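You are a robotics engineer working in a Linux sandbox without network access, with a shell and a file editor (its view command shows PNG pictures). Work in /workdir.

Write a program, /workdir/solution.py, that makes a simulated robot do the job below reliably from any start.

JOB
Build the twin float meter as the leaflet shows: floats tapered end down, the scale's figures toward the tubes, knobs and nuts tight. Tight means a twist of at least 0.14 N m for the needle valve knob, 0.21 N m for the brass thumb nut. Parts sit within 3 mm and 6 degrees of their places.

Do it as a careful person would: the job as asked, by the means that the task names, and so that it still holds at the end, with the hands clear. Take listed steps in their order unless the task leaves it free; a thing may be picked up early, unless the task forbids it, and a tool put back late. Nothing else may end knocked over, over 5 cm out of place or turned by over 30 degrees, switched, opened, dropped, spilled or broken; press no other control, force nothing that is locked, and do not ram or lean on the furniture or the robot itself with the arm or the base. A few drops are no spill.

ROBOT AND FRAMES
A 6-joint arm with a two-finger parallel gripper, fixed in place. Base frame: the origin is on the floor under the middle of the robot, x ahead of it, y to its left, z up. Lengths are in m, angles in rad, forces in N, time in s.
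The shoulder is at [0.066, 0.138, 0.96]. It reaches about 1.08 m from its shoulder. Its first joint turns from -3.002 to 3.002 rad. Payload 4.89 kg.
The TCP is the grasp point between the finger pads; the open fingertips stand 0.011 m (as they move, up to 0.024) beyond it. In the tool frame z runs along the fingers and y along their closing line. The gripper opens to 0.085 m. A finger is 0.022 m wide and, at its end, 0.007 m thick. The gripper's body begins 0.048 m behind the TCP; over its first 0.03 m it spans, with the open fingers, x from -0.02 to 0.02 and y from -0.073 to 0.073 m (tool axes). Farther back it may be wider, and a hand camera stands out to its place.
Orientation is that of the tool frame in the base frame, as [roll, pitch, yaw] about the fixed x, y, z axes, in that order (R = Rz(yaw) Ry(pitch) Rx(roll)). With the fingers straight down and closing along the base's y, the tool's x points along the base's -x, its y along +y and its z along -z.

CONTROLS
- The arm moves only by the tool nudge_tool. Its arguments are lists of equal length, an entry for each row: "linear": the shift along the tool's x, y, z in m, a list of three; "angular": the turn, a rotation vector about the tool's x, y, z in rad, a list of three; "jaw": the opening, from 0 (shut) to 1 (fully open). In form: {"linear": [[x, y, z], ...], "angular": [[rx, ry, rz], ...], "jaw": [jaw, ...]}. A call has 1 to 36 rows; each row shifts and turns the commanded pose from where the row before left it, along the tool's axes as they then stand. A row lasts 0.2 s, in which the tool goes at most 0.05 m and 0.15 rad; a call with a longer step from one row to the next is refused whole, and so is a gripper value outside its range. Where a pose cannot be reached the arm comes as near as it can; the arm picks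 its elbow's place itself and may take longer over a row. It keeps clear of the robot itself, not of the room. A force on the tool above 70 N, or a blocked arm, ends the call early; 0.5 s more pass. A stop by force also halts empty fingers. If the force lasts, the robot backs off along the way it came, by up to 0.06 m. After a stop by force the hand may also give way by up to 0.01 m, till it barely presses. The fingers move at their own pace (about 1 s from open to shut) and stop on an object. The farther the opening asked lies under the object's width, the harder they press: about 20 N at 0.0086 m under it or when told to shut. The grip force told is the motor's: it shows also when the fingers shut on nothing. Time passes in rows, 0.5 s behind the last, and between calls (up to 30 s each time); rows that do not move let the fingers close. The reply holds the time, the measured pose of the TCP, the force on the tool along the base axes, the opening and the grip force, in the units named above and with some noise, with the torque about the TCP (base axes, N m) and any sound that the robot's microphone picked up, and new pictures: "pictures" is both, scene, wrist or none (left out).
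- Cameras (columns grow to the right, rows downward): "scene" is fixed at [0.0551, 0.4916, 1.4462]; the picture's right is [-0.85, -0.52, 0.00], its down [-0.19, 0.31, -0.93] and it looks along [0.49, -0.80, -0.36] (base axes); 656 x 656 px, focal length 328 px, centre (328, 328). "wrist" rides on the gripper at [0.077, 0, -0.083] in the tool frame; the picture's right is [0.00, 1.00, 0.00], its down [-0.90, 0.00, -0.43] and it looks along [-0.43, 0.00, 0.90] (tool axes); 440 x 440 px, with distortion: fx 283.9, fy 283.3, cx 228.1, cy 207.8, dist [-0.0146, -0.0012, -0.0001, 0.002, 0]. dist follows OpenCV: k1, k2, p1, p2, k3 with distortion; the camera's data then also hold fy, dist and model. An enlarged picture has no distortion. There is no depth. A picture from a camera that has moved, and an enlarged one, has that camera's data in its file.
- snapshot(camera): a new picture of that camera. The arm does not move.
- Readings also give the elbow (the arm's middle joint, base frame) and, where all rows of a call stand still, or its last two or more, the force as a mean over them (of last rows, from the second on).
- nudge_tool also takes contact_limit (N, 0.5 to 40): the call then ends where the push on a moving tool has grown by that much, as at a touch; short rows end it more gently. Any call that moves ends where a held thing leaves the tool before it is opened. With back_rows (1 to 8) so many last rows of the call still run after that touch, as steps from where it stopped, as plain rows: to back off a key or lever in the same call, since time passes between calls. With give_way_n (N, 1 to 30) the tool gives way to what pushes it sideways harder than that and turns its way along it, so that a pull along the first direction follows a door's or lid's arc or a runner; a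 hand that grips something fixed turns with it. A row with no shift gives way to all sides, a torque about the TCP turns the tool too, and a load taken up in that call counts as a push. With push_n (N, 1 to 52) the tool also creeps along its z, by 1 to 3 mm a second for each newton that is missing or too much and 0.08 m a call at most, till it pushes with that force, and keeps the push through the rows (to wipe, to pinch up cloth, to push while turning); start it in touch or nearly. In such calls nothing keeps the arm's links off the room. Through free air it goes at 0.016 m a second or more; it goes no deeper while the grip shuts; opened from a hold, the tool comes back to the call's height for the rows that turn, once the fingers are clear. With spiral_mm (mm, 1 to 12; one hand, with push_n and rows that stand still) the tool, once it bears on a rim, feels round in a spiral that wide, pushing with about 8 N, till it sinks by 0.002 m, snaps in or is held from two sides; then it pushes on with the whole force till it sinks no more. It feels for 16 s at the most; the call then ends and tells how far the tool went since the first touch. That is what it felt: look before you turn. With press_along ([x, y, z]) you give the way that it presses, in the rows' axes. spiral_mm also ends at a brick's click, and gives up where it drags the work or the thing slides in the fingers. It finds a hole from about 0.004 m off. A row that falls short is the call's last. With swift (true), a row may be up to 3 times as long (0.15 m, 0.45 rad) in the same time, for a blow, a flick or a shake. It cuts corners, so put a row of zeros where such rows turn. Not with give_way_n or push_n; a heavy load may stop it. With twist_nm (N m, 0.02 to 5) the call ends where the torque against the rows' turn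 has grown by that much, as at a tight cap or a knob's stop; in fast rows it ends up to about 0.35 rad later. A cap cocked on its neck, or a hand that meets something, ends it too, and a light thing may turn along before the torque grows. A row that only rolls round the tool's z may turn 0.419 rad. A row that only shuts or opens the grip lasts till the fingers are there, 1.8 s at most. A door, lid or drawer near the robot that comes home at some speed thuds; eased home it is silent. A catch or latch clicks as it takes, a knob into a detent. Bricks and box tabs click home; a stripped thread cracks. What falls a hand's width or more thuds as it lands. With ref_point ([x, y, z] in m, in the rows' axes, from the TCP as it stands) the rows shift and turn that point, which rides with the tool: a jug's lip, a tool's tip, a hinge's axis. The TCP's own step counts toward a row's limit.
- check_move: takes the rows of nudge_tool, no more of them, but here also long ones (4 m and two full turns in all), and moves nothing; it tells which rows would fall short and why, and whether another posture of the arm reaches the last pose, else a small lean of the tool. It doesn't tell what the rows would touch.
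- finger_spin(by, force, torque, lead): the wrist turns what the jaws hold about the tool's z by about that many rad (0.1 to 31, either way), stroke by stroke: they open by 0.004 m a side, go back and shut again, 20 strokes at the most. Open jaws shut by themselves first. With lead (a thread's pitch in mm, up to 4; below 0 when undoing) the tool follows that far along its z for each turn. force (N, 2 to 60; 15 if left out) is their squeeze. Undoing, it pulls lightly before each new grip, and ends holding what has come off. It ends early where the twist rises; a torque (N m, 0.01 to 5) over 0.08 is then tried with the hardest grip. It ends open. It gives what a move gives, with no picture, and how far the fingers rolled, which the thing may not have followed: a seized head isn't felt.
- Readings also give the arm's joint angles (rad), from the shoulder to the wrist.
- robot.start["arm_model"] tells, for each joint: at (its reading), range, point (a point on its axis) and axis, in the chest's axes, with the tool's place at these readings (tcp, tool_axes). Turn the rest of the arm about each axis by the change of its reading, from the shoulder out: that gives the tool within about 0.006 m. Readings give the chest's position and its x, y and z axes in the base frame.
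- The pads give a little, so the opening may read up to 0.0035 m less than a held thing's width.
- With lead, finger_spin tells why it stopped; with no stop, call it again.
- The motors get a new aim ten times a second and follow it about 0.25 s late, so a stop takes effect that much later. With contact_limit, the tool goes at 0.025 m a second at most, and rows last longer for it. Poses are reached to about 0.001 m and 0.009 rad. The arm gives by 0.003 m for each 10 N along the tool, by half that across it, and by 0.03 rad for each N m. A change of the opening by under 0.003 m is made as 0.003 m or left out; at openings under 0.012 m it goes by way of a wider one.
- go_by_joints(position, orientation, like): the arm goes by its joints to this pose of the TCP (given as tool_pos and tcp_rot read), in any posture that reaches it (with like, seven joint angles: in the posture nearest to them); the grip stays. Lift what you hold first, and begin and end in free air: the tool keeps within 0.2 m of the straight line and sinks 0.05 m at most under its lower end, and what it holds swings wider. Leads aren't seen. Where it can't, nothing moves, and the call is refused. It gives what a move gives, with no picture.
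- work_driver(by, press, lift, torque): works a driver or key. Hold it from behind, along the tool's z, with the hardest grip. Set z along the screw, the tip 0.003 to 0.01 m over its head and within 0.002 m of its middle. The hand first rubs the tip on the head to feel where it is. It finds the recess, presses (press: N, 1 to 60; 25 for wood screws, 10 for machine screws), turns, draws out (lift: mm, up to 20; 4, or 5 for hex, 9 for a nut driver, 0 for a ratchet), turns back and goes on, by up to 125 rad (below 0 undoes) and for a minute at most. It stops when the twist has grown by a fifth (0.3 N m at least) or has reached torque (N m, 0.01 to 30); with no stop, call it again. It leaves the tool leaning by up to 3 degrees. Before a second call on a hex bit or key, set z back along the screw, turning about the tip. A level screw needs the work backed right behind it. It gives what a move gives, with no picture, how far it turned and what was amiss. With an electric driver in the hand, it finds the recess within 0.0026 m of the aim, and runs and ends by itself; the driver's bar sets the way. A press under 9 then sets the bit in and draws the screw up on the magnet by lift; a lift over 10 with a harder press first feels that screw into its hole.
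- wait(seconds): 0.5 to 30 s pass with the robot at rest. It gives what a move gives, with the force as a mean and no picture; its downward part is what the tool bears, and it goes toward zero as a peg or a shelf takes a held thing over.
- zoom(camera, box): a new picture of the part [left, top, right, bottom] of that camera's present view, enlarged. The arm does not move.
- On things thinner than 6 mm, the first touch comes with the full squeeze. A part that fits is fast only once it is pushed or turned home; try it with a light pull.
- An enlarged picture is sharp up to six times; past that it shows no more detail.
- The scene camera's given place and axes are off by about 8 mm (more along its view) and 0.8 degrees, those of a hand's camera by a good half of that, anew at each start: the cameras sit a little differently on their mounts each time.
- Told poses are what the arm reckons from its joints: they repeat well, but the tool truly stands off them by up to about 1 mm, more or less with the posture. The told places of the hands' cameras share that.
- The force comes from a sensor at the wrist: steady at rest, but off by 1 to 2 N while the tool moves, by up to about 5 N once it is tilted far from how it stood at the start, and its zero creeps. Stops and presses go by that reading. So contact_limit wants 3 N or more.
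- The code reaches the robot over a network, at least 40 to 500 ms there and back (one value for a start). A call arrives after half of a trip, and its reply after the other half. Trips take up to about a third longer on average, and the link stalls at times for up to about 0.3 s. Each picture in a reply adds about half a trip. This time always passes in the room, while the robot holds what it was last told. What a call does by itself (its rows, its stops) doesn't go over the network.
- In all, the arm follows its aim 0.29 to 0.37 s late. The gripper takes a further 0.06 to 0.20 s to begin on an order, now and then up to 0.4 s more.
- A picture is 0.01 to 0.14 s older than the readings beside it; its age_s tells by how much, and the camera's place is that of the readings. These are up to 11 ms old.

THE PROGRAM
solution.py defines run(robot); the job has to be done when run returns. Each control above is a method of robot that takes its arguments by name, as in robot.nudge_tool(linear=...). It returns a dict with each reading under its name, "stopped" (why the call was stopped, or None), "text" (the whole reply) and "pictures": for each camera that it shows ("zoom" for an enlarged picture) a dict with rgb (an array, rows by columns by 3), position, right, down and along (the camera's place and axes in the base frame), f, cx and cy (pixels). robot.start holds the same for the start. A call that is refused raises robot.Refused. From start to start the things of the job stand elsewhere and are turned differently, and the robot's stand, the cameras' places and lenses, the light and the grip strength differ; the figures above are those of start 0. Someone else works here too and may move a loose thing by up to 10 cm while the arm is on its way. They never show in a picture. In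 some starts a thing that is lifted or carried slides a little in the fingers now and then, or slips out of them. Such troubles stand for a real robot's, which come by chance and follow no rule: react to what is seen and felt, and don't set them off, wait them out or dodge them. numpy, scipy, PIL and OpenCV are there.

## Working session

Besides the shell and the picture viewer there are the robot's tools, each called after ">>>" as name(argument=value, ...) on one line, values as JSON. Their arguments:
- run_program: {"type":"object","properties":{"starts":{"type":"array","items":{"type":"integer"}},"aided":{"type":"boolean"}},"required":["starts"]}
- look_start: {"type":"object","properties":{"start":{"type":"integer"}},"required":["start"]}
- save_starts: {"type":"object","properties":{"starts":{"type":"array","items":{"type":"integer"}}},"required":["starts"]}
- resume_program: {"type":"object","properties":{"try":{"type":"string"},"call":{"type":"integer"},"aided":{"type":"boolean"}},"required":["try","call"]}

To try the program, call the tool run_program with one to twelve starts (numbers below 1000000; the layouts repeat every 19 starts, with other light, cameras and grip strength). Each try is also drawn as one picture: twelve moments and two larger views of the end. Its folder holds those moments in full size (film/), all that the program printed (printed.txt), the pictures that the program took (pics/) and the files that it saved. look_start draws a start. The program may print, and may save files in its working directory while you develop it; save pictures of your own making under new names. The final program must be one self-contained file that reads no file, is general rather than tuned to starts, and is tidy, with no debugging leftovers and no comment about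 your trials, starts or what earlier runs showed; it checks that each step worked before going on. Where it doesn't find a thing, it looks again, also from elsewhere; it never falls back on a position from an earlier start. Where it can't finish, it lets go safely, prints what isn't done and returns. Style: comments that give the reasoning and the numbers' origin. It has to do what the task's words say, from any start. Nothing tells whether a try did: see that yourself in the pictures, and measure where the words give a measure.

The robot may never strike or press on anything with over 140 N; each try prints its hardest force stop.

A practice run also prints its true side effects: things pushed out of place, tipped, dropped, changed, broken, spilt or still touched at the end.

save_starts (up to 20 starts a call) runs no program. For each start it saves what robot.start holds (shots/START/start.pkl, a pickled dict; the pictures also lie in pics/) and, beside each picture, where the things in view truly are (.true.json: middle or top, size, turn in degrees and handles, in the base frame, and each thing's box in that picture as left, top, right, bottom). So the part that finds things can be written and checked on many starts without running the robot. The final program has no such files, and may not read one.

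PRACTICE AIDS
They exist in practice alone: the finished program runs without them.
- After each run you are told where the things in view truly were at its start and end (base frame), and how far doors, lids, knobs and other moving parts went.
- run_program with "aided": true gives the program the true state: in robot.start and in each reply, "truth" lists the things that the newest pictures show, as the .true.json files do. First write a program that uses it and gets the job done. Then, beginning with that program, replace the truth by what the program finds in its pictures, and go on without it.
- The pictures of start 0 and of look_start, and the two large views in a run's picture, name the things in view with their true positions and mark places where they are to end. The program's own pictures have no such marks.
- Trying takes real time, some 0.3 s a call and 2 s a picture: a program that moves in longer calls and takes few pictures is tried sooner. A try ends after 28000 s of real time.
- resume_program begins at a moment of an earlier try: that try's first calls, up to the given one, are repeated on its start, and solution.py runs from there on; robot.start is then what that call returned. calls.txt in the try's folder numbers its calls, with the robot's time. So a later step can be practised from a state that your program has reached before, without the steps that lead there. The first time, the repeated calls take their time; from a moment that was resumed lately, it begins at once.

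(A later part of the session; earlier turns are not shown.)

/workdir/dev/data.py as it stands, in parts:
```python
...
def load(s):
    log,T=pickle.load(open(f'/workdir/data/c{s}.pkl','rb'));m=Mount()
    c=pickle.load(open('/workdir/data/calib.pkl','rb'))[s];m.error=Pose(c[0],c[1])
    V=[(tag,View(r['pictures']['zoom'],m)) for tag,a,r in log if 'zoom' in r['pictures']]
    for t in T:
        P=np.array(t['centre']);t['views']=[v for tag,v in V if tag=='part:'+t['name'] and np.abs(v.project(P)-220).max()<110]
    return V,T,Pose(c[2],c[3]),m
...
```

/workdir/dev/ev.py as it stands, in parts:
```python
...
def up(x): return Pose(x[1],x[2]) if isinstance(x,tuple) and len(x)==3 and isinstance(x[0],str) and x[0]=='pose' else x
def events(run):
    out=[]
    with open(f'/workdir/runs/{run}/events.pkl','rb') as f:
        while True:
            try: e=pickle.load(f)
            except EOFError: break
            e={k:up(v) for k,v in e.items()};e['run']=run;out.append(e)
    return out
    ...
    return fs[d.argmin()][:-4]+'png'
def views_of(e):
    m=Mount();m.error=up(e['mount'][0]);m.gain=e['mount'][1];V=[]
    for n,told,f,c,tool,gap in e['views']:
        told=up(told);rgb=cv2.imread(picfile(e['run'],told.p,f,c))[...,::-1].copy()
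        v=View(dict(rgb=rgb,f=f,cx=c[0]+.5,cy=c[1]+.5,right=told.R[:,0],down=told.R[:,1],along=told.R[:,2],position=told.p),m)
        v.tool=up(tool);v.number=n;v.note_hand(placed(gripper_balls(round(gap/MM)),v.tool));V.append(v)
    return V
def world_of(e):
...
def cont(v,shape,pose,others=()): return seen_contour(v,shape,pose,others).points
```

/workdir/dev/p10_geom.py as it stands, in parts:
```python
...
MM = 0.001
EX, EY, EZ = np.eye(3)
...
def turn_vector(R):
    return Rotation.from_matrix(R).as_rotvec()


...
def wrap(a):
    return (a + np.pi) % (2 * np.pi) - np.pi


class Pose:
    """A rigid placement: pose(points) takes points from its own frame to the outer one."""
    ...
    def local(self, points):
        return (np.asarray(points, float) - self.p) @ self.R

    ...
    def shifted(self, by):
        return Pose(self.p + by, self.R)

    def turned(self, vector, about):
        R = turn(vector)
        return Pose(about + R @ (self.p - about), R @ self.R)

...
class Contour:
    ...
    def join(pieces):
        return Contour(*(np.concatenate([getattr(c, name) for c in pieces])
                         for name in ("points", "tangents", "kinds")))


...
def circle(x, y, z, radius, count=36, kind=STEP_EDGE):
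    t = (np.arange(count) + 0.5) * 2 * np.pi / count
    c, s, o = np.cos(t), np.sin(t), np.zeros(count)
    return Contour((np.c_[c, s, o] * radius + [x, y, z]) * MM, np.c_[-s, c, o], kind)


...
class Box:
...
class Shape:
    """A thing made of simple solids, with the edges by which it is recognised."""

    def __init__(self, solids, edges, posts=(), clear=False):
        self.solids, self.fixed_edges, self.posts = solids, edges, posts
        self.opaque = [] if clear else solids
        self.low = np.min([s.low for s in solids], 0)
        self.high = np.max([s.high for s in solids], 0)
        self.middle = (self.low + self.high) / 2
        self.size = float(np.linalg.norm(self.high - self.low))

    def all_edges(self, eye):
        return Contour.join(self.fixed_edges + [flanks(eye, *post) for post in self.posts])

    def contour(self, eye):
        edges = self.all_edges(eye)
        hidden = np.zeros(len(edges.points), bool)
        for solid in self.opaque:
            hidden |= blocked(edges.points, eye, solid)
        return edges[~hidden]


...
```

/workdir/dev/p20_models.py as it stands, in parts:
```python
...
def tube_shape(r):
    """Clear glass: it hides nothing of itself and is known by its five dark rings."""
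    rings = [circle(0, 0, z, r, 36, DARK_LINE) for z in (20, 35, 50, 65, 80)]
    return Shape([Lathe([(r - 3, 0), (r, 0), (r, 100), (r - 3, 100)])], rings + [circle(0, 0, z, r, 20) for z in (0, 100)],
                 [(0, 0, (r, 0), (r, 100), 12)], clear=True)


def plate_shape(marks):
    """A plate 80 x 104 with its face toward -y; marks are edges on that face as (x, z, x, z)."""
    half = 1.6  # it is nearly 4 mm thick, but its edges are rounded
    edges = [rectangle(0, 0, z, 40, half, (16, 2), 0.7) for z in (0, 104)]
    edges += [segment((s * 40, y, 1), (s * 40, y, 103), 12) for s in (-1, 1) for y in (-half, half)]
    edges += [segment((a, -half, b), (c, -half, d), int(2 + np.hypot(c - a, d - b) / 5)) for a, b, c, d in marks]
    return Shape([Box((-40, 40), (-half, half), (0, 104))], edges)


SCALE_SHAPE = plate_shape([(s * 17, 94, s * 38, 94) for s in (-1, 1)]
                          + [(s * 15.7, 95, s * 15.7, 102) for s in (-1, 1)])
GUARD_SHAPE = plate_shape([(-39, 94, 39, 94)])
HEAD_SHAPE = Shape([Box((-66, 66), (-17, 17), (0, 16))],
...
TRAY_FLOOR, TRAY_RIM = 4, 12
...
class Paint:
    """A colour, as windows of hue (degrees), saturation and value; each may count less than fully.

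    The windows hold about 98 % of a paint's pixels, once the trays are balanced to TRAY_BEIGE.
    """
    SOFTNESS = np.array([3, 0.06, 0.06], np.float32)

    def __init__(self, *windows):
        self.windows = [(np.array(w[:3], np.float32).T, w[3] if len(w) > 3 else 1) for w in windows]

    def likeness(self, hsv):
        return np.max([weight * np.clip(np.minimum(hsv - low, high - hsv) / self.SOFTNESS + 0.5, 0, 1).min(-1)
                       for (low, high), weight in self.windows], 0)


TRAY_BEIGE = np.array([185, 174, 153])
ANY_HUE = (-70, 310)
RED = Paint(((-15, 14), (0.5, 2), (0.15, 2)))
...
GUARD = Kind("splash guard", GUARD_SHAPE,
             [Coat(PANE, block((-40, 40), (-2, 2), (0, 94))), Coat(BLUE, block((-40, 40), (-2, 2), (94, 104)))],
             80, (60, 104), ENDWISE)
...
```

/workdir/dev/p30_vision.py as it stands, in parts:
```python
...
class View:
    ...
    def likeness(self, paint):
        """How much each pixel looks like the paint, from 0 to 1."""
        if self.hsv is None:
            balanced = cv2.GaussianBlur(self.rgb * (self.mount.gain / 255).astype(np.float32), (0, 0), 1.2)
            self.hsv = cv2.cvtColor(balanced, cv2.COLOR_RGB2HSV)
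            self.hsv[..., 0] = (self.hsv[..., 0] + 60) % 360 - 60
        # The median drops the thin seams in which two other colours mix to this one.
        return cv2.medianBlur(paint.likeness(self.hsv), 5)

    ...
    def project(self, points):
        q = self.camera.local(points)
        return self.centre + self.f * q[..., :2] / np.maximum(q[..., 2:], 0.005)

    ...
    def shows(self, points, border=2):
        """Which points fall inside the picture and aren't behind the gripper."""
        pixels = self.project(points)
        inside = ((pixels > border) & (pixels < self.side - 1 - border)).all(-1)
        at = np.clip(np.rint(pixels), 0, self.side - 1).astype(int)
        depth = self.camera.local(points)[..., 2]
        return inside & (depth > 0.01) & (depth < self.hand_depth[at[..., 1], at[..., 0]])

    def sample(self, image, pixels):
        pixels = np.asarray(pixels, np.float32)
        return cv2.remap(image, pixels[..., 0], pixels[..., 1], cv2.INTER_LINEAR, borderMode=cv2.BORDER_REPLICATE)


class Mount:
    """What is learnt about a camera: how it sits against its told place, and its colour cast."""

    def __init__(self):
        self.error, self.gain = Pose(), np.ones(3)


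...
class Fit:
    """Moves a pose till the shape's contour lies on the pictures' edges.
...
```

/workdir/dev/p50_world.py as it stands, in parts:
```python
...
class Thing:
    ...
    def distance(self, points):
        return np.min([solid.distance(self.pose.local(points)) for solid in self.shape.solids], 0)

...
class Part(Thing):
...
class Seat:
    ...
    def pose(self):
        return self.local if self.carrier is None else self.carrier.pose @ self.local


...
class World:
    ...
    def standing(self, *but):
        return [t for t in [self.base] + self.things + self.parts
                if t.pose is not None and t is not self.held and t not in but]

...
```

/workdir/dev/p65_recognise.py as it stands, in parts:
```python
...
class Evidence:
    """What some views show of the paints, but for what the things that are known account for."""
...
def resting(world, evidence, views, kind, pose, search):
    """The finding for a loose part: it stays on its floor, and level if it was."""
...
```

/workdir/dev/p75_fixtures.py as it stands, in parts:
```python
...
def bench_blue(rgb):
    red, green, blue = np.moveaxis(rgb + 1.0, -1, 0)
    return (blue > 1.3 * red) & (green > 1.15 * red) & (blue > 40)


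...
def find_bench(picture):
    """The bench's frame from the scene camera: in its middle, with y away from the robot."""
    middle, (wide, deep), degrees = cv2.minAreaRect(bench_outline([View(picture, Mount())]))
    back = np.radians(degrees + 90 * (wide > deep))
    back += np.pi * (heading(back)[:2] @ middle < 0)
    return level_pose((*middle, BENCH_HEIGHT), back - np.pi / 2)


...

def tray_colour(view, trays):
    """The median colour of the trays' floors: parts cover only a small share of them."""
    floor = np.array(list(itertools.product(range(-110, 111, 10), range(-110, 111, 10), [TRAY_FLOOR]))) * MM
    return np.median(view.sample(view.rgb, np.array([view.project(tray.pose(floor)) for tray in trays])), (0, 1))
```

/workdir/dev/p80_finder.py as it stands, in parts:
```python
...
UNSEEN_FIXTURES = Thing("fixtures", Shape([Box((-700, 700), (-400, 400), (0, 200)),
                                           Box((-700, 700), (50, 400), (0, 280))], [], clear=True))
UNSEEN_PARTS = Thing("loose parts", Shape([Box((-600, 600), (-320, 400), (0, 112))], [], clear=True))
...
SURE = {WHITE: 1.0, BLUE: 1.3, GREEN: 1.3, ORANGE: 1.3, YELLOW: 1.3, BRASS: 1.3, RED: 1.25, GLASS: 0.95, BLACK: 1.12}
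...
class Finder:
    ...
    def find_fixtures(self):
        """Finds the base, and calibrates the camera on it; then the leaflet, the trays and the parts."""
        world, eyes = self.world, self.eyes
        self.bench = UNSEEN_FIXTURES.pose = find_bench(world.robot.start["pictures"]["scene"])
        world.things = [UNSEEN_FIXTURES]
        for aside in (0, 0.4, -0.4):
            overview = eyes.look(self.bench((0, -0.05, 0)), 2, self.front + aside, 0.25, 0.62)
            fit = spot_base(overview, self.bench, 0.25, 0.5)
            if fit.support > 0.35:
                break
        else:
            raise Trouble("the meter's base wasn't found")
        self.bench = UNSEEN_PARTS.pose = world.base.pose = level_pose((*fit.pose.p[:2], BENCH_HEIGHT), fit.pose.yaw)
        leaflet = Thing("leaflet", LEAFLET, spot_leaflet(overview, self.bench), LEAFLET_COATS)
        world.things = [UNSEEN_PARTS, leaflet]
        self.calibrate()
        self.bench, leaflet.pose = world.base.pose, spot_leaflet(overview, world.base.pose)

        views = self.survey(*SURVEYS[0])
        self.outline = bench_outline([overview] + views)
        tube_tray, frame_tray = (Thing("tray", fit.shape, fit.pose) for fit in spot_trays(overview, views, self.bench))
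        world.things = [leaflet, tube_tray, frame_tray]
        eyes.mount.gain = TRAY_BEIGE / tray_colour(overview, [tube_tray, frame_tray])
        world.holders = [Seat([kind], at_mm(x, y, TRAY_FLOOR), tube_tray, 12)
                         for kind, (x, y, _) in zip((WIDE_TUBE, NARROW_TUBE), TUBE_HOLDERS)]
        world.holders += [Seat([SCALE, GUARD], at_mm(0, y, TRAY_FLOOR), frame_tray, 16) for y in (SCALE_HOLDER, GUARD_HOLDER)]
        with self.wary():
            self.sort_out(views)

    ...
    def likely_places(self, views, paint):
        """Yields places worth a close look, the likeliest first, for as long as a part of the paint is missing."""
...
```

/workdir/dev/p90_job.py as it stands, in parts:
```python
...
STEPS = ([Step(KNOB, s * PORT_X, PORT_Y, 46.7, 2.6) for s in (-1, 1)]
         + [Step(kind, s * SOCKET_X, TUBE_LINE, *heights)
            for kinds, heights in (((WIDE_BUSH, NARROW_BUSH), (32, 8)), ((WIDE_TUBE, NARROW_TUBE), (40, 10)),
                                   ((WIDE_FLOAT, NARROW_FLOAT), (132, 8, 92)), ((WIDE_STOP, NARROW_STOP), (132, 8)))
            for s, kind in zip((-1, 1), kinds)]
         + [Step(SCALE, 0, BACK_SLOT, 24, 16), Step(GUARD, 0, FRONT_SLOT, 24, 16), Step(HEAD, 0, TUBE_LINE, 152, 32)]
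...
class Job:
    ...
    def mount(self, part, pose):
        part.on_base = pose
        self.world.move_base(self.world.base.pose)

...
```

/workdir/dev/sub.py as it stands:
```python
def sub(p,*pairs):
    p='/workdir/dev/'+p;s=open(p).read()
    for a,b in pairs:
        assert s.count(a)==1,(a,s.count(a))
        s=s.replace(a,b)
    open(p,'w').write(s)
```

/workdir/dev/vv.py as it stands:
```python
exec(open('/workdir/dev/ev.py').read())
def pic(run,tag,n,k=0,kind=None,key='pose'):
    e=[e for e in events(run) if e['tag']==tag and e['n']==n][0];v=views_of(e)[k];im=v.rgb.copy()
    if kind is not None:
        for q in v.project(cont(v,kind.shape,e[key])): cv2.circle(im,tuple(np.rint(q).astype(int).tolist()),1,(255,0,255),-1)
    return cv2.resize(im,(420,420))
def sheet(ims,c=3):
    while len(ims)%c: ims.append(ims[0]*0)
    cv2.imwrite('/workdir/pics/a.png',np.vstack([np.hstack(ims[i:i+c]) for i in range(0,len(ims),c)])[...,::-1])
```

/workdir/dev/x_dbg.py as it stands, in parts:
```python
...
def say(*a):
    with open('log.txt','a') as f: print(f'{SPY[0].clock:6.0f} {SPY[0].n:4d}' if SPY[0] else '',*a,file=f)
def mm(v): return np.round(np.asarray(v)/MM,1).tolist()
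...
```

```bash
cd /workdir; cp -r dev /tmp/dev_019; cat > /tmp/e.py <<'E'
exec(open('/workdir/dev/sub.py').read())
sub('p20_models.py',
("once the trays are balanced to TRAY_BEIGE.","once the trays and the bench are balanced to FURNITURE."),
("TRAY_BEIGE = np.array([185, 174, 153])\n","FURNITURE = np.array([(178, 167, 147), (71, 93, 114)])  # the trays' beige and the bench's blue in plain light\n"),
('''def plate_shape(marks):
    """A plate 80 x 104 with its face toward -y; marks are edges on that face as (x, z, x, z)."""''',
'''def plate_shape(opaque_from, marks):
    """A plate 80 x 104 with its face toward -y; marks are edges on that face as (x, z, x, z)."""'''),
("    return Shape([Box((-40, 40), (-half, half), (0, 104))], edges)\n",
"    whole, opaque = (Box((-40, 40), (-half, half), (z, 104)) for z in (0, opaque_from))\n    return Shape([whole], edges, opaque=[opaque])\n"),
("plate_shape([(s * 17, 94, s * 38, 94) for s in (-1, 1)]\n                          + [","plate_shape(0, [(s * 17, 94, s * 38, 94) for s in (-1, 1)]\n                          + ["),
("plate_shape([(-39, 94, 39, 94)])","plate_shape(94, [(-39, 94, 39, 94)])"),
("12)], clear=True)","12)], opaque=[])"))
sub('p10_geom.py',
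('''    """A thing made of simple solids, with the edges by which it is recognised."""

    def __init__(self, solids, edges, posts=(), clear=False):''','''    """A thing made of simple solids, all opaque unless told otherwise, with the edges by which it is recognised."""

    def __init__(self, solids, edges, posts=(), opaque=None):'''),
("[] if clear else solids","solids if opaque is None else opaque"))
s=open('/workdir/dev/p80_finder.py').read().replace("[], clear=True))","[], opaque=[]))");open('/workdir/dev/p80_finder.py','w').write(s)
sub('p80_finder.py',("eyes.mount.gain = TRAY_BEIGE / tray_colour(overview, [tube_tray, frame_tray])","balance(eyes.mount, views, [tube_tray, frame_tray])\n        say('balance', eyes.mount.gain.round(2), round(eyes.mount.vividness, 2))  #D"))
sub('p30_vision.py',
("            self.hsv[..., 0] = (self.hsv[..., 0] + 60) % 360 - 60\n","            self.hsv[..., 0] = (self.hsv[..., 0] + 60) % 360 - 60\n            self.hsv[..., 1] = 1 - np.abs(1 - self.hsv[..., 1]) ** self.mount.vividness\n"),
("and its colour cast.","and what makes its colours true."),
("self.error, self.gain = Pose(), np.ones(3)","self.error, self.gain, self.vividness = Pose(), np.ones(3), 1.0"))
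s=open('/workdir/dev/p75_fixtures.py').read()
s=s[:s.index('def tray_colour')]+'''def balance(mount, views, trays):
    """Sets the camera's gains and vividness so that the trays and the bench take on their true colours."""
    floor = np.array(list(itertools.product(range(-110, 111, 10), range(-110, 111, 10), [TRAY_FLOOR]))) * MM
    floors = np.concatenate([tray.pose(floor) for tray in trays])
    # Parts cover only a small share of both, so the medians are theirs.
    beige = np.concatenate([view.sample(view.rgb, view.project(floors)[None])[0, view.shows(floors)] for view in views])
    blue = np.concatenate([view.rgb[bench_blue(view.rgb)][::9] for view in views])
    seen, true = np.log([np.median(beige, 0), np.median(blue, 0)]), np.log(FURNITURE)
    seen_tint, true_tint = (colours - colours.mean(1, keepdims=True) for colours in (seen, true))
    mount.vividness = np.linalg.norm(true_tint[0] - true_tint[1]) / np.linalg.norm(seen_tint[0] - seen_tint[1])
    mount.gain = np.exp(true.mean() - seen.mean() + (true_tint / mount.vividness - seen_tint).mean(0))
'''
s=s.replace("(blue > 1.3 * red) & (green > 1.15 * red) & (blue > 40)","(blue > 1.22 * red) & (green > 1.1 * red) & (blue > 40)")
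open('/workdir/dev/p75_fixtures.py','w').write(s)
sub('ev.py',("def views_of(e):\n    m=Mount();m.error=up(e['mount'][0]);m.gain=e['mount'][1];V=[]",
"""OLD=[False]
@functools.lru_cache(None)
def colours(run):
    s=[e for e in events(run) if e['tag']=='survey'][0];V=views_of(s,False);m=Mount()
    balance(m,V,[t for t in world_of(s).things if t.name=='tray']);return m.gain,m.vividness
def views_of(e,fresh=True):
    m=Mount();m.error=up(e['mount'][0]);m.gain=e['mount'][1];V=[]
    if fresh and not OLD[0]: m.gain,m.vividness=colours(e['run'])"""))
E
python3 /tmp/e.py; grep -n "clear=" dev/p*.py; cat > /tmp/a.py <<'E'
exec(open('/workdir/dev/vv.py').read())
import os
for run in '013_start13 014_start2 017_start3 014_start7 017_start1 017_start5 017_start9 019_start0 019_start10 019_start12 019_start4 019_start6 019_start8'.split():
    s=[e for e in events(run) if e['tag']=='survey'][0];V=views_of(s)
    for v in V: v.likeness(RED)
    h=np.concatenate([v.hsv[bench_blue(v.rgb)][::20] for v in V])
    print(run,s['mount'][1].round(2),V[0].mount.gain.round(2),round(V[0].mount.vividness,2),np.percentile(h,[5,50,95],axis=0).T.round(2).tolist())
for n in list(range(19))+list(range(500,520)):
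    s=pickle.load(open(f'/workdir/shots/{n}/start.pkl','rb'))
    b=find_bench(s['pictures']['scene'])
    T=json.load(open(f'/workdir/shots/{n}/pics/000_scene.true.json'))['things'];t=[t for t in T if 'base' in t['name']]
    print(n,n%19,b.p.round(2)[:2],round(np.degrees(b.yaw)),t and (b.local(t[0]['centre']).round(2)[:2],round(np.degrees(wrap(np.radians(t[0]['yaw'])-b.yaw)))),end=' | ')
E
OMP_NUM_THREADS=1 python3 /tmp/a.py
```

```text
013_start13 [0.87 0.89 0.93] [0.86 0.87 0.88] 1.08 [[205.45, 208.11, 211.13], [0.33, 0.37, 0.41], [0.3, 0.45, 0.53]]
014_start2 [0.82 0.85 0.84] [0.81 0.84 0.84] 1.07 [[205.79, 208.09, 212.36], [0.31, 0.36, 0.42], [0.3, 0.46, 0.55]]
017_start3 [0.9  0.89 0.89] [0.93 0.93 0.94] 0.99 [[207.07, 209.08, 211.6], [0.34, 0.38, 0.41], [0.29, 0.45, 0.55]]
014_start7 [0.96 0.96 0.96] [0.97 0.97 0.99] 0.97 [[207.79, 209.33, 211.44], [0.33, 0.37, 0.41], [0.31, 0.45, 0.54]]
017_start1 [0.94 0.94 0.93] [0.86 0.87 0.86] 1.0 [[207.83, 209.06, 210.78], [0.34, 0.38, 0.41], [0.3, 0.45, 0.53]]
017_start5 [0.99 0.99 0.99] [1.01 1.01 1.03] 0.98 [[207.82, 209.0, 210.48], [0.34, 0.38, 0.41], [0.31, 0.45, 0.54]]
017_start9 [0.93 0.92 0.96] [0.92 0.9  0.93] 0.95 [[207.02, 208.32, 210.07], [0.33, 0.37, 0.4], [0.31, 0.45, 0.56]]
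019_start0 [0.87 0.88 0.84] [0.89 0.9  0.86] 1.01 [[207.65, 209.29, 211.54], [0.33, 0.37, 0.41], [0.31, 0.46, 0.54]]
019_start10 [0.87 0.86 0.82] [0.83 0.81 0.8 ] 1.07 [[205.18, 207.22, 211.39], [0.32, 0.37, 0.42], [0.31, 0.46, 0.5]]
019_start12 [0.83 0.83 0.85] [0.84 0.84 0.87] 1.01 [[207.61, 209.04, 210.79], [0.33, 0.37, 0.41], [0.3, 0.45, 0.5]]
019_start4 [0.96 0.98 1.02] [0.86 0.88 0.91] 1.02 [[207.76, 209.18, 211.1], [0.34, 0.38, 0.41], [0.31, 0.45, 0.53]]
019_start6 [0.86 0.86 0.84] [0.85 0.85 0.87] 1.18 [[205.91, 207.81, 210.91], [0.33, 0.37, 0.42], [0.33, 0.45, 0.49]]
019_start8 [0.85 0.82 0.8 ] [0.89 0.86 0.83] 0.99 [[208.01, 209.3, 211.04], [0.33, 0.37, 0.41], [0.31, 0.45, 0.54]]
0 0 [ 0.59 -0.52] -135 [] | 1 1 [ 0.7  -0.32] -136 (array([ 0.08, -0.06]), 1) | 2 2 [ 0.58 -0.37] -135 (array([ 0.01, -0.06]), 0) | 3 3 [ 0.56 -0.39] -134 [] | 4 4 [ 0.79 -0.44] -134 [] | 5 5 [ 0.59 -0.26] -136 (array([-0.01,  0.01]), 1) | 6 6 [ 0.71 -0.51] -134 [] | 7 7 [ 0.59 -0.48] -135 [] | 8 8 [ 0.27 -0.72] 180 (array([-0.01, -0.06]), 0) | 9 9 [ 0.72 -0.44] -135 [] | 10 10 [ 0.63 -0.45] -135 (array([-0.01, -0.05]), 0) | 11 11 [ 0.65 -0.52] -136 [] | 12 12 [ 0.79 -0.45] -135 (array([ 0.01, -0.07]), 0) | 13 13 [ 0.59 -0.35] -141 (array([0.02, 0.09]), 6) | 14 14 [ 0.73 -0.37] -135 (array([ 0.02, -0.07]), 0) | 15 15 [ 0.67 -0.48] -135 [] | 16 16 [ 0.5  -0.35] -135 (array([-0.03,  0.06]), 0) | 17 17 [ 0.63 -0.28] -136 [] | 18 18 [ 0.61 -0.48] -134 (array([ 0.  , -0.06]), -1) | 500 6 [ 0.71 -0.52] -135 [] | 501 7 [ 0.6  -0.49] -135 [] | 502 8 [ 0.28 -0.73] -179 (array([-0.01, -0.07]), -1) | 503 9 [ 0.73 -0.46] -136 [] | 504 10 [ 0.64 -0.46] -135 [] | 505 11 [ 0.65 -0.53] -135 (array([ 0.  , -0.07]), 0) | 506 12 [ 0.76 -0.44] -134 [] | 507 13 [ 0.67 -0.49] -135 (array([-0.01, -0.07]), 0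) | 508 14 [ 0.72 -0.38] -134 (array([ 0.  , -0.07]), -1) | 509 15 [ 0.66 -0.51] -135 [] | 510 16 [ 0.61 -0.42] -136 [] | 511 17 [ 0.67 -0.34] -135 [] | 512 18 [ 0.61 -0.48] -135 (array([ 0.01, -0.06]), 0) | 513 0 [ 0.63 -0.54] -135 [] | 514 1 [ 0.64 -0.38] -135 [] | 515 2 [ 0.58 -0.37] -134 [] | 516 3 [ 0.59 -0.38] -135 [] | 517 4 [ 0.77 -0.45] -134 (array([-0.01, -0.06]), -1) | 518 5 [ 0.66 -0.3 ] -135 [] | 519 6 [ 0.7  -0.54] -135 (array([-0.02, -0.07]), 0) | 
```

```bash
cd /workdir; cat > /tmp/a.py <<'E'
exec(open('/workdir/dev/vv.py').read())
import collections
Q=collections.defaultdict(list)
for run in '013_start13 014_start2 017_start3 014_start7 017_start1 017_start5 017_start9 019_start0 019_start10 019_start12 019_start4 019_start6 019_start8'.split():
    E=events(run);h=[e for e in E if e['tag']=='hover'][0];W=world_of(h)
    for p in W.parts:
        c=[e for e in E if e['tag']=='inspect' and e['n']<h['n'] and p.name in e['kinds'] and np.linalg.norm(e['place']-p.middle)<0.03]
        if not c: continue
        e=c[-1];w=world_of(e);q=[]
        for o in (True,False):
            OLD[0]=o;V=views_of(e);q.append(resting(w,Evidence(V,[t for t in w.standing() if np.linalg.norm(t.middle-p.middle)>0.005]),V,p.kind,p.pose,3).quality)
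        Q[p.name].append(q)
for k,q in Q.items(): q=np.array(q);print(k.ljust(20),len(q),'old',np.sort(q[:,0])[:4].round(2),np.median(q[:,0]).round(2),'new',np.sort(q[:,1])[:4].round(2),np.median(q[:,1]).round(2))
E
OMP_NUM_THREADS=1 python3 /tmp/a.py &
cat > /tmp/b.py <<'E'
exec(open('/workdir/dev/vv.py').read())
for run in ['019_start6']:
    E=events(run);s=[e for e in E if e['tag']=='survey'][0];w=world_of(s);V=views_of(s)
    w.parts=[Part(st.kind) for st in STEPS]
    f=Finder.__new__(Finder);f.world=w;f.bench=s['bench'];f.outline=s['outline']
    for paint in SURE: list(f.likely_places(V,paint))
E
OMP_NUM_THREADS=1 python3 /tmp/b.py | sed 's/np.float64//g' | cut -c1-250; wait; grep -E "guesses (narrow float|scale|splash)|inspect.*(narrow float |head)" runs/019_start6/log.txt | head -12 | sed 's/np.float64//g' | cut -c1-250
```

```text
guesses scale plate 50 [((0.89), [0.245, 0.089, 0.056]), ((0.47), [0.25, 0.033, 0.056]), ((0.45), [0.168, 0.139, 0.049])]
guesses scale plate 10 [((0.89), [0.245, 0.089, 0.056]), ((0.81), [0.174, 0.158, 0.039]), ((0.47), [0.25, 0.033, 0.056])]
guesses splash guard 10 [((1.49), [0.257, -0.032, 0.012]), ((1.49), [0.257, -0.032, 0.012]), ((1.29), [0.251, 0.033, 0.056]), ((1.07), [0.251, 0.033, 0.056]), ((0.93), [0.252, 0.022, 0.009])]
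guesses splash guard 50 [((1.49), [0.257, -0.032, 0.012]), ((1.49), [0.257, -0.032, 0.012]), ((1.46), [0.257, -0.033, 0.012]), ((1.46), [0.257, -0.032, 0.012]), ((1.29), [0.251, 0.033, 0.056])]
guesses wide tube bush 10 [((1.52), [-0.243, -0.136, 0.013]), ((1.48), [-0.392, -0.122, 0.013]), ((0.8), [-0.244, -0.138, 0.013]), ((0.75), [-0.391, -0.122, 0.015])]
guesses wide tube bush 50 [((1.53), [-0.243, -0.136, 0.013]), ((1.5), [-0.393, -0.122, 0.013]), ((1.49), [-0.393, -0.122, 0.013]), ((1.48), [-0.392, -0.122, 0.013]), ((1.44), [-0.243, -0.136, 0.013])]
guesses wide float stop 10 [((1.35), [-0.341, 0.023, 0.014]), ((1.35), [-0.341, 0.023, 0.014]), ((1.35), [-0.378, 0.072, 0.014]), ((1.34), [-0.378, 0.072, 0.014]), ((0.81), [-0.342, 0.02, 0.014])]
guesses wide float stop 50 [((1.35), [-0.341, 0.023, 0.014]), ((1.34), [-0.378, 0.072, 0.014]), ((1.34), [-0.378, 0.072, 0.014]), ((0.71), [-0.341, 0.021, 0.014]), ((0.66), [-0.378, 0.068, 0.014])]
guesses needle valve knob 10 [((1.58), [0.279, -0.109, 0.019]), ((1.54), [0.279, -0.109, 0.019]), ((1.5), [0.279, -0.109, 0.019]), ((1.44), [0.169, -0.164, 0.015]), ((1.44), [0.169, -0.164, 0.015])]
guesses needle valve knob 50 [((1.5), [0.279, -0.109, 0.019]), ((1.49), [0.279, -0.109, 0.019]), ((1.46), [0.169, -0.164, 0.015]), ((1.46), [0.169, -0.164, 0.015]), ((1.46), [0.169, -0.164, 0.015])]
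guesses brass thumb nut 10 [((1.25), [0.339, 0.076, 0.012]), ((0.95), [0.394, -0.019, 0.007]), ((0.54), [0.251, 0.027, 0.019])]
guesses brass thumb nut 50 [((1.25), [0.339, 0.076, 0.012]), ((0.94), [0.394, -0.019, 0.008]), ((0.59), [0.25, 0.026, 0.019])]
guesses wide float 10 [((1.3), [-0.149, -0.192, 0.011]), ((1.3), [-0.149, -0.191, 0.011])]
guesses wide float 50 []
guesses wide sight tube 50 [((1.23), [-0.18, 0.075, 0.054]), ((1.22), [-0.18, 0.075, 0.054]), ((1.21), [-0.18, 0.075, 0.054]), ((1.21), [-0.18, 0.075, 0.054]), ((1.11), [-0.244, 0.057, 0.054])]
guesses wide sight tube 10 [((1.23), [-0.18, 0.075, 0.054]), ((1.21), [-0.18, 0.075, 0.054]), ((1.11), [-0.244, 0.057, 0.054]), ((0.81), [-0.244, 0.06, 0.054]), ((0.79), [-0.18, 0.073, 0.054])]
guesses narrow float 10 [((0.79), [0.534, 0.133, 0.012]), ((0.68), [0.39, -0.036, 0.006]), ((0.68), [-0.342, 0.063, 0.017]), ((0.67), [-0.392, -0.118, 0.017])]
guesses narrow float 50 []
needle valve knob    26 old [1.35 1.41 1.5  1.57] 1.69 new [1.36 1.41 1.56 1.58] 1.7
wide tube bush       13 old [1.77 1.79 1.82 1.84] 1.86 new [1.77 1.78 1.83 1.84] 1.86
narrow tube bush     13 old [1.75 1.81 1.84 1.84] 1.85 new [1.75 1.81 1.84 1.84] 1.86
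wide sight tube      12 old [1.19 1.29 1.35 1.35] 1.42 new [1.27 1.3  1.31 1.37] 1.39
narrow sight tube    13 old [0.73 1.21 1.22 1.25] 1.33 new [1.2  1.24 1.25 1.25] 1.34
wide float           13 old [1.4  1.41 1.41 1.42] 1.44 new [1.4  1.41 1.41 1.42] 1.44
narrow float         11 old [0.69 1.   1.04 1.25] 1.29 new [0.66 1.03 1.09 1.27] 1.36
wide float stop      13 old [1.66 1.69 1.75 1.76] 1.77 new [1.66 1.68 1.75 1.76] 1.78
narrow float stop    13 old [1.51 1.64 1.65 1.67] 1.71 new [1.51 1.62 1.64 1.67] 1.71
scale plate          13 old [1.13 1.32 1.34 1.36] 1.38 new [1.14 1.33 1.36 1.37] 1.38
splash guard         13 old [1.26 1.28 1.31 1.35] 1.37 new [1.26 1.29 1.35 1.36] 1.37
head block           12 old [1.41 1.51 1.51 1.52] 1.71 new [1.5  1.51 1.52 1.58] 1.72
brass thumb nut      26 old [1.49 1.5  1.5  1.57] 1.7 new [1.38 1.38 1.5  1.52] 1.7
    44   42 guesses scale plate 50 [((0.88), [0.245, 0.089, 0.056]), ((0.47), [0.25, 0.033, 0.056])]
    57   46 guesses splash guard 10 [((1.17), [0.251, 0.033, 0.056]), ((0.58), [0.24, 0.065, 0.059]), ((0.51), [0.267, -0.043, 0.052]), ((0.46), [0.264, -0.046, 0.025]), ((0.45), [0.266, -0.048, 0.029])]
    70   50 inspect 2 ['splash guard q1.42 c0.67 s0.00 e0.76 n84 at [250.0, 33.0, 56.0] tilt 0', 'head block q0.00 c0.00 s0.00 e0.00 n1 at [234.0, 217.0, 8.0] tilt 0']
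    76   54 inspect 2 ['splash guard q0.16 c0.00 s0.00 e0.22 n47 at [259.0, 168.0, 45.0] tilt 45', 'head block q1.04 c0.46 s0.17 e0.75 n58 at [238.0, -26.0, 22.0] tilt 94']
    83   56 inspect 3 ['splash guard q0.97 c0.72 s0.10 e0.34 n95 at [233.0, -43.0, 57.0] tilt 176', 'head block q0.00 c0.34 s0.14 e0.00 n1 at [354.0, -89.0, 12.0] tilt 0']
    92   60 inspect 2 ['splash guard q0.06 c0.00 s0.00 e0.09 n42 at [355.0, -16.0, 56.0] tilt 0', 'head block q0.00 c0.00 s0.00 e0.00 n1 at [265.0, 66.0, 12.0] tilt 0']
   101   64 inspect 2 ['splash guard q0.57 c0.69 s0.18 e0.07 n169 at [262.0, -31.0, 56.0] tilt 180', 'head block q0.61 c0.49 s0.06 e0.20 n185 at [265.0, -45.0, 39.0] tilt 84']
   115   68 inspect 2 ['splash guard q0.36 c0.30 s0.06 e0.12 n160 at [286.0, -25.0, 56.0] tilt 180', 'head block q-0.00 c0.00 s0.00 e0.00 n1 at [270.0, 82.0, 12.0] tilt 0']
   125   72 inspect 2 ['splash guard q0.25 c0.00 s0.00 e0.38 n43 at [414.0, -23.0, 23.0] tilt 111', 'head block q1.03 c0.57 s0.05 e0.52 n157 at [241.0, -35.0, 13.0] tilt 1']
   133   74 inspect 3 ['splash guard q0.75 c0.67 s0.08 e0.16 n269 at [319.0, -43.0, 50.0] tilt 114', 'head block q0.00 c0.00 s0.00 e0.00 n1 at [134.0, -35.0, 12.0] tilt 0']
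   145   78 inspect 2 ['splash guard q0.57 c0.45 s0.10 e0.23 n141 at [282.0, -20.0, 56.0] tilt 180', 'head block q0.00 c0.00 s0.00 e0.00 n1 at [257.0, 70.0, 12.0] tilt 0']
   177   90 inspect 2 ['wide float stop q0.93 c0.64 s0.00 e0.30 n230 at [-344.0, 21.0, 16.0] tilt 22', 'narrow float stop q1.75 c0.94 s0.00 e0.80 n207 at [-341.0, 22.0, 14.0] tilt 0']
```

```bash
cd /workdir; cat > /tmp/a.py <<'E'
exec(open('/workdir/dev/vv.py').read())
import os
YS=float(sys.argv[1])
for d in sorted(glob.glob('/workdir/runs/01[3-9]_*')):
  run=os.path.basename(d)
  try: E=events(run)
  except Exception: continue
  k=0
  for e in E:
    if e['tag']!='inhand' or e['part']!=GUARD.name: continue
    k+=1
    if k>(8 if run=='019_start12' else 2 if run in('019_start8','019_start6') else 1): continue
    w=world_of(e);v=views_of(e)[0];tool=e['tool'];was=e['pose'];shape=GUARD.shape
    others = [(thing.shape, thing.pose) for thing in w.standing() if thing.distance(was(shape.middle)) < 0.1]
    fit = Fit([v], shape, was, (2, 2, 1.5, 1, 1, 0.8, 0.6), (1, YS, 8, 60, 40, 20), others, axes=tool.R)
    slid=[Fit([v], shape, was.turned(lean * tool.R[:, 1], tool.p).shifted(-s * EZ),(4, 3, 2, 2, 1.5, 1, 1, 0.8, 0.6), (0, YS, 0, 200, 0, 100), others, 6, tool.R) for s in (0,0.005,0.01) for lean in (0,-0.06,0.06,-0.12,0.12)]
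    slid.sort(key=lambda f:-f.support)
    D=lambda f:f'{f.support:.2f}/{f.points} {mm(tool.local(f.pose.p)-tool.local(was.p))} {np.degrees(turn_vector(f.pose.R @ was.R.T) @ tool.R)[1]:.1f}'
    u=[slid[0]]
    for f in slid:
        if all(np.linalg.norm(f.pose.p-g.pose.p)>0.001 for g in u): u.append(f)
    print(run,e['n'],'fit',D(fit),'| slid',' ; '.join(D(f) for f in u[:2]))
E
(OMP_NUM_THREADS=1 python3 /tmp/a.py 0.2 > /tmp/o1 &  OMP_NUM_THREADS=1 python3 /tmp/a.py 6 > /tmp/o2; wait); cat /tmp/o1; echo; cat /tmp/o2
```

```text
013_start0 311 fit 0.52/123 [-0.1, -0.6, -0.1] 0.1 | slid 0.59/124 [6.9, -0.6, 2.1] 7.0 ; 0.53/123 [-0.1, -0.7, -0.2] 0.1
013_start13 307 fit 0.58/123 [0.1, -0.4, -0.1] 0.3 | slid 0.60/122 [0.3, -0.5, -0.4] 0.2 ; 0.56/124 [8.3, -0.4, 0.5] 7.4
013_start3 352 fit 0.56/122 [0.3, -0.4, 0.0] -0.1 | slid 0.59/122 [3.8, -0.4, 0.6] 2.8 ; 0.59/123 [6.7, -0.1, 1.3] 5.5
014_start0 471 fit 0.39/123 [1.2, 0.1, -0.1] 0.6 | slid 0.45/126 [3.6, -0.2, 2.7] 2.4 ; 0.45/126 [-0.0, 0.6, 3.9] -1.7
014_start10 489 fit 0.41/126 [-0.3, -0.1, 0.1] -0.3 | slid 0.49/126 [-0.5, -0.1, 0.8] -0.2 ; 0.36/126 [-1.2, -0.0, 3.2] -1.4
014_start2 490 fit 0.58/126 [-0.3, -0.1, -0.1] 0.1 | slid 0.57/125 [-0.3, -0.1, -0.4] -0.1 ; 0.47/126 [-1.1, -0.3, 2.0] -1.5
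014_start7 490 fit 0.41/124 [-0.6, 0.5, 0.1] -0.2 | slid 0.46/124 [-0.9, 0.5, 0.9] 0.0 ; 0.46/125 [-1.5, 0.8, 3.1] -1.7
017_start0 450 fit 0.54/124 [-0.3, -0.7, 0.0] -0.1 | slid 0.53/124 [-0.3, -0.7, 0.0] -0.1 ; 0.43/125 [2.6, -0.3, 0.8] 2.5
017_start1 489 fit 0.47/124 [-0.3, -0.6, 0.1] -0.2 | slid 0.47/125 [-0.3, -0.5, 0.2] -0.2 ; 0.41/126 [-2.3, -0.4, 5.5] -4.8
017_start9 419 fit 0.45/125 [-0.4, 0.4, 0.1] -0.1 | slid 0.55/126 [-0.5, 0.3, 0.7] 0.1 ; 0.47/126 [-1.1, 0.3, 2.6] -0.7
019_start0 473 fit 0.54/105 [0.2, -0.4, 0.1] -0.2 | slid 0.56/108 [-0.1, -0.4, 0.9] -0.6 ; 0.43/106 [3.0, -0.4, 0.8] 2.6
019_start10 436 fit 0.47/109 [-0.1, -0.0, 0.0] -0.0 | slid 0.52/112 [-0.2, -0.1, 0.7] 0.5 ; 0.40/112 [2.6, -0.0, 1.4] 3.1
019_start12 532 fit 0.54/106 [-0.5, -0.2, 0.1] -0.2 | slid 0.56/108 [-0.7, -0.2, 0.5] -0.0 ; 0.44/122 [-3.9, 0.4, 8.8] -5.8
019_start12 550 fit 0.40/97 [0.0, -0.2, -1.0] -1.2 | slid 0.54/102 [2.2, 0.9, 1.1] 0.8 ; 0.53/83 [-9.1, 0.4, -0.3] -2.4
019_start12 553 fit 0.59/104 [-0.5, -0.1, -0.4] -0.4 | slid 0.62/107 [2.3, 1.4, 1.2] 1.7 ; 0.60/101 [0.9, 0.2, -1.5] -0.1
019_start12 561 fit 0.54/104 [0.2, -0.2, 0.0] 0.0 | slid 0.56/109 [2.7, 1.5, 2.0] 2.1 ; 0.55/95 [-1.8, -0.1, -4.2] -2.7
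019_start12 569 fit 0.48/103 [-0.5, -0.0, -0.4] -0.5 | slid 0.57/105 [1.8, 1.0, 1.5] 1.5 ; 0.50/91 [-3.1, 0.5, -4.3] -3.5
019_start12 577 fit 0.45/106 [-0.7, -0.0, -0.5] -0.5 | slid 0.66/67 [-15.9, 0.5, -0.7] -3.3 ; 0.60/108 [1.9, 1.2, 1.3] 1.6
019_start12 585 fit 0.44/103 [-0.5, 0.0, -0.4] -0.4 | slid 0.65/67 [-15.5, 0.7, -0.9] -3.3 ; 0.61/105 [1.6, 1.7, 1.6] 1.6
019_start12 594 fit 0.44/103 [-0.2, -0.1, -0.2] -0.2 | slid 0.62/105 [0.8, 0.9, 1.7] 1.1 ; 0.56/67 [-15.9, 0.5, -1.1] -3.5
019_start4 594 fit 0.47/120 [0.2, -0.6, 0.0] 0.1 | slid 0.47/120 [2.8, -1.0, 1.0] 2.9 ; 0.47/120 [0.2, -0.5, 0.2] 0.3
019_start6 759 fit 0.24/102 [1.2, -0.2, -0.7] 1.0 | slid 0.56/101 [4.3, 1.0, -4.2] 3.6 ; 0.48/105 [1.8, 2.6, -1.2] 5.0
019_start6 761 fit 0.47/104 [0.3, 0.3, 0.2] -0.2 | slid 0.56/105 [2.7, 0.2, -2.2] 0.3 ; 0.52/106 [0.3, 1.3, 0.3] -0.0
019_start8 493 fit 0.61/122 [-0.0, -1.1, 0.0] -0.1 | slid 0.61/120 [-0.3, -1.0, 0.9] -0.4 ; 0.48/122 [1.9, -0.0, 3.7] 3.3
019_start8 519 fit 0.44/113 [1.4, 0.1, 0.0] 0.2 | slid 0.52/121 [-3.3, 0.9, 4.3] -1.4 ; 0.50/126 [-3.5, 2.0, 4.8] -1.1

013_start0 311 fit 0.43/122 [-0.1, -0.3, -0.0] 0.2 | slid 0.57/124 [6.9, 0.0, 2.0] 7.0 ; 0.52/122 [0.7, -0.0, -2.0] -0.6
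013_start13 307 fit 0.55/122 [0.1, -0.2, -0.1] 0.3 | slid 0.56/123 [8.4, -0.1, 0.4] 7.3 ; 0.52/122 [0.8, 0.0, -1.9] -0.5
013_start3 352 fit 0.55/122 [0.3, -0.3, 0.1] -0.1 | slid 0.60/122 [3.9, -0.1, 0.5] 2.8 ; 0.59/122 [6.7, -0.1, 1.2] 5.4
014_start0 471 fit 0.39/123 [1.2, 0.1, -0.1] 0.6 | slid 0.48/126 [0.4, 0.3, 2.7] 0.2 ; 0.45/126 [3.5, -0.0, 2.9] 2.5
014_start10 489 fit 0.41/126 [-0.3, -0.1, 0.1] -0.3 | slid 0.49/126 [-0.5, -0.1, 0.8] -0.2 ; 0.36/126 [-2.5, -0.0, 7.1] -4.2
014_start2 490 fit 0.58/126 [-0.3, -0.0, -0.1] 0.1 | slid 0.57/125 [-0.4, -0.0, -0.3] -0.1 ; 0.46/126 [-1.1, -0.2, 2.1] -1.4
014_start7 490 fit 0.39/124 [-0.6, 0.4, 0.1] -0.3 | slid 0.45/126 [-1.5, -0.1, 3.0] 0.8 ; 0.45/124 [-0.9, 0.3, 1.1] -0.1
017_start0 450 fit 0.53/123 [-0.3, -0.5, 0.0] -0.1 | slid 0.52/125 [-0.5, -0.4, 0.5] 0.1 ; 0.46/126 [-4.0, -0.0, 1.4] -1.8
017_start1 489 fit 0.43/125 [-0.3, -0.4, 0.1] -0.2 | slid 0.43/125 [-0.4, -0.3, 0.2] -0.2 ; 0.40/126 [-2.6, -0.0, 6.4] -4.5
017_start9 419 fit 0.46/125 [-0.4, 0.2, 0.1] -0.1 | slid 0.54/126 [-0.6, 0.2, 0.8] 0.1 ; 0.45/126 [-1.1, 0.2, 2.6] -0.8
019_start0 473 fit 0.51/105 [0.2, -0.2, 0.1] -0.2 | slid 0.52/105 [-0.1, -0.2, 0.8] 0.1 ; 0.43/105 [3.2, 0.1, 0.4] 2.4
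019_start10 436 fit 0.47/108 [-0.1, -0.1, 0.0] -0.0 | slid 0.52/112 [-0.2, -0.1, 0.8] 0.5 ; 0.44/112 [-4.4, -0.1, 2.8] -1.1
019_start12 532 fit 0.53/106 [-0.5, -0.1, 0.1] -0.2 | slid 0.56/109 [-0.7, -0.1, 0.5] -0.0 ; 0.46/106 [-3.5, 0.0, -0.3] -2.5
019_start12 550 fit 0.40/97 [0.1, 0.2, -1.0] -1.2 | slid 0.54/100 [2.9, 0.2, 0.5] 0.9 ; 0.52/83 [-9.1, 0.3, -0.4] -2.4
019_start12 553 fit 0.57/106 [-0.5, 0.1, -0.4] -0.4 | slid 0.60/103 [0.1, -0.0, -0.9] -0.3 ; 0.58/111 [1.2, 0.0, 2.1] 1.4
019_start12 561 fit 0.55/104 [0.2, -0.0, 0.0] 0.0 | slid 0.56/107 [3.5, -0.0, 1.3] 2.3 ; 0.55/102 [1.8, -0.0, -1.2] 0.4
019_start12 569 fit 0.46/103 [-0.4, 0.0, -0.4] -0.4 | slid 0.54/106 [2.1, 0.0, 1.3] 1.6 ; 0.48/91 [-3.7, 0.2, -3.8] -3.6
019_start12 577 fit 0.43/106 [-0.6, 0.1, -0.5] -0.5 | slid 0.61/109 [3.3, 0.0, 0.1] 1.9 ; 0.59/109 [2.1, 0.1, 1.1] 1.6
019_start12 585 fit 0.43/103 [-0.5, 0.1, -0.4] -0.4 | slid 0.63/70 [-17.5, 0.1, 0.4] -3.7 ; 0.63/106 [2.9, -0.0, 0.6] 1.9
019_start12 594 fit 0.44/103 [-0.2, -0.0, -0.2] -0.2 | slid 0.60/106 [1.8, 0.0, 0.9] 1.3 ; 0.52/92 [-4.0, 0.1, -4.2] -3.9
019_start4 594 fit 0.43/120 [0.3, -0.4, -0.0] 0.1 | slid 0.47/120 [-1.4, 0.1, 1.8] 0.3 ; 0.45/120 [0.3, -0.4, 0.1] 0.2
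019_start6 759 fit 0.25/101 [1.3, -0.3, -0.7] 1.0 | slid 0.53/100 [4.4, 0.2, -4.6] 2.2 ; 0.46/100 [1.9, -0.1, -1.3] 4.1
019_start6 761 fit 0.47/104 [0.3, 0.0, 0.2] -0.2 | slid 0.56/104 [2.7, 0.1, -2.3] -0.0 ; 0.48/104 [0.3, 0.1, 0.2] -0.2
019_start8 493 fit 0.49/119 [0.0, -0.6, 0.0] -0.1 | slid 0.50/122 [1.9, -0.1, 3.4] 3.2 ; 0.49/121 [-0.3, -0.3, 0.8] -0.5
019_start8 519 fit 0.44/113 [1.4, 0.1, 0.1] 0.2 | slid 0.48/120 [-2.9, 0.1, 3.4] -1.9 ; 0.46/113 [1.5, 0.1, -0.2] -0.1
```

```bash
cd /workdir; cat > /tmp/a.py <<'E'
exec(open('/workdir/dev/vv.py').read())
ims=[]
for run,n in (('013_start0',311),('017_start9',419),('019_start8',519)):
    e=[e for e in events(run) if e['tag']=='inhand' and e['n']==n][0];v=views_of(e)[0];P=e['pose']
    g=np.clip((v.rgb.astype(np.float32)-20)*1.5,0,255).astype(np.uint8)
    for c in ((-40,0,0),(40,0,0),(-36,0,94),(36,0,94)):
        q=v.project(P(np.array(c)*MM));x0,y0=(q-36).astype(int);K=6
        im=cv2.warpAffine(g,np.array([[K,0,-K*x0],[0,K,-K*y0]],float),(432,432),flags=cv2.INTER_CUBIC)
        for p in v.project(cont(v,GUARD.shape,P)): cv2.circle(im,tuple(np.rint((p-[x0,y0])*K).astype(int).tolist()),2,(255,0,255),-1)
        ims.append(im)
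sheet(ims,4)
E
OMP_NUM_THREADS=1 python3 /tmp/a.py
```

```text
(no output)
```

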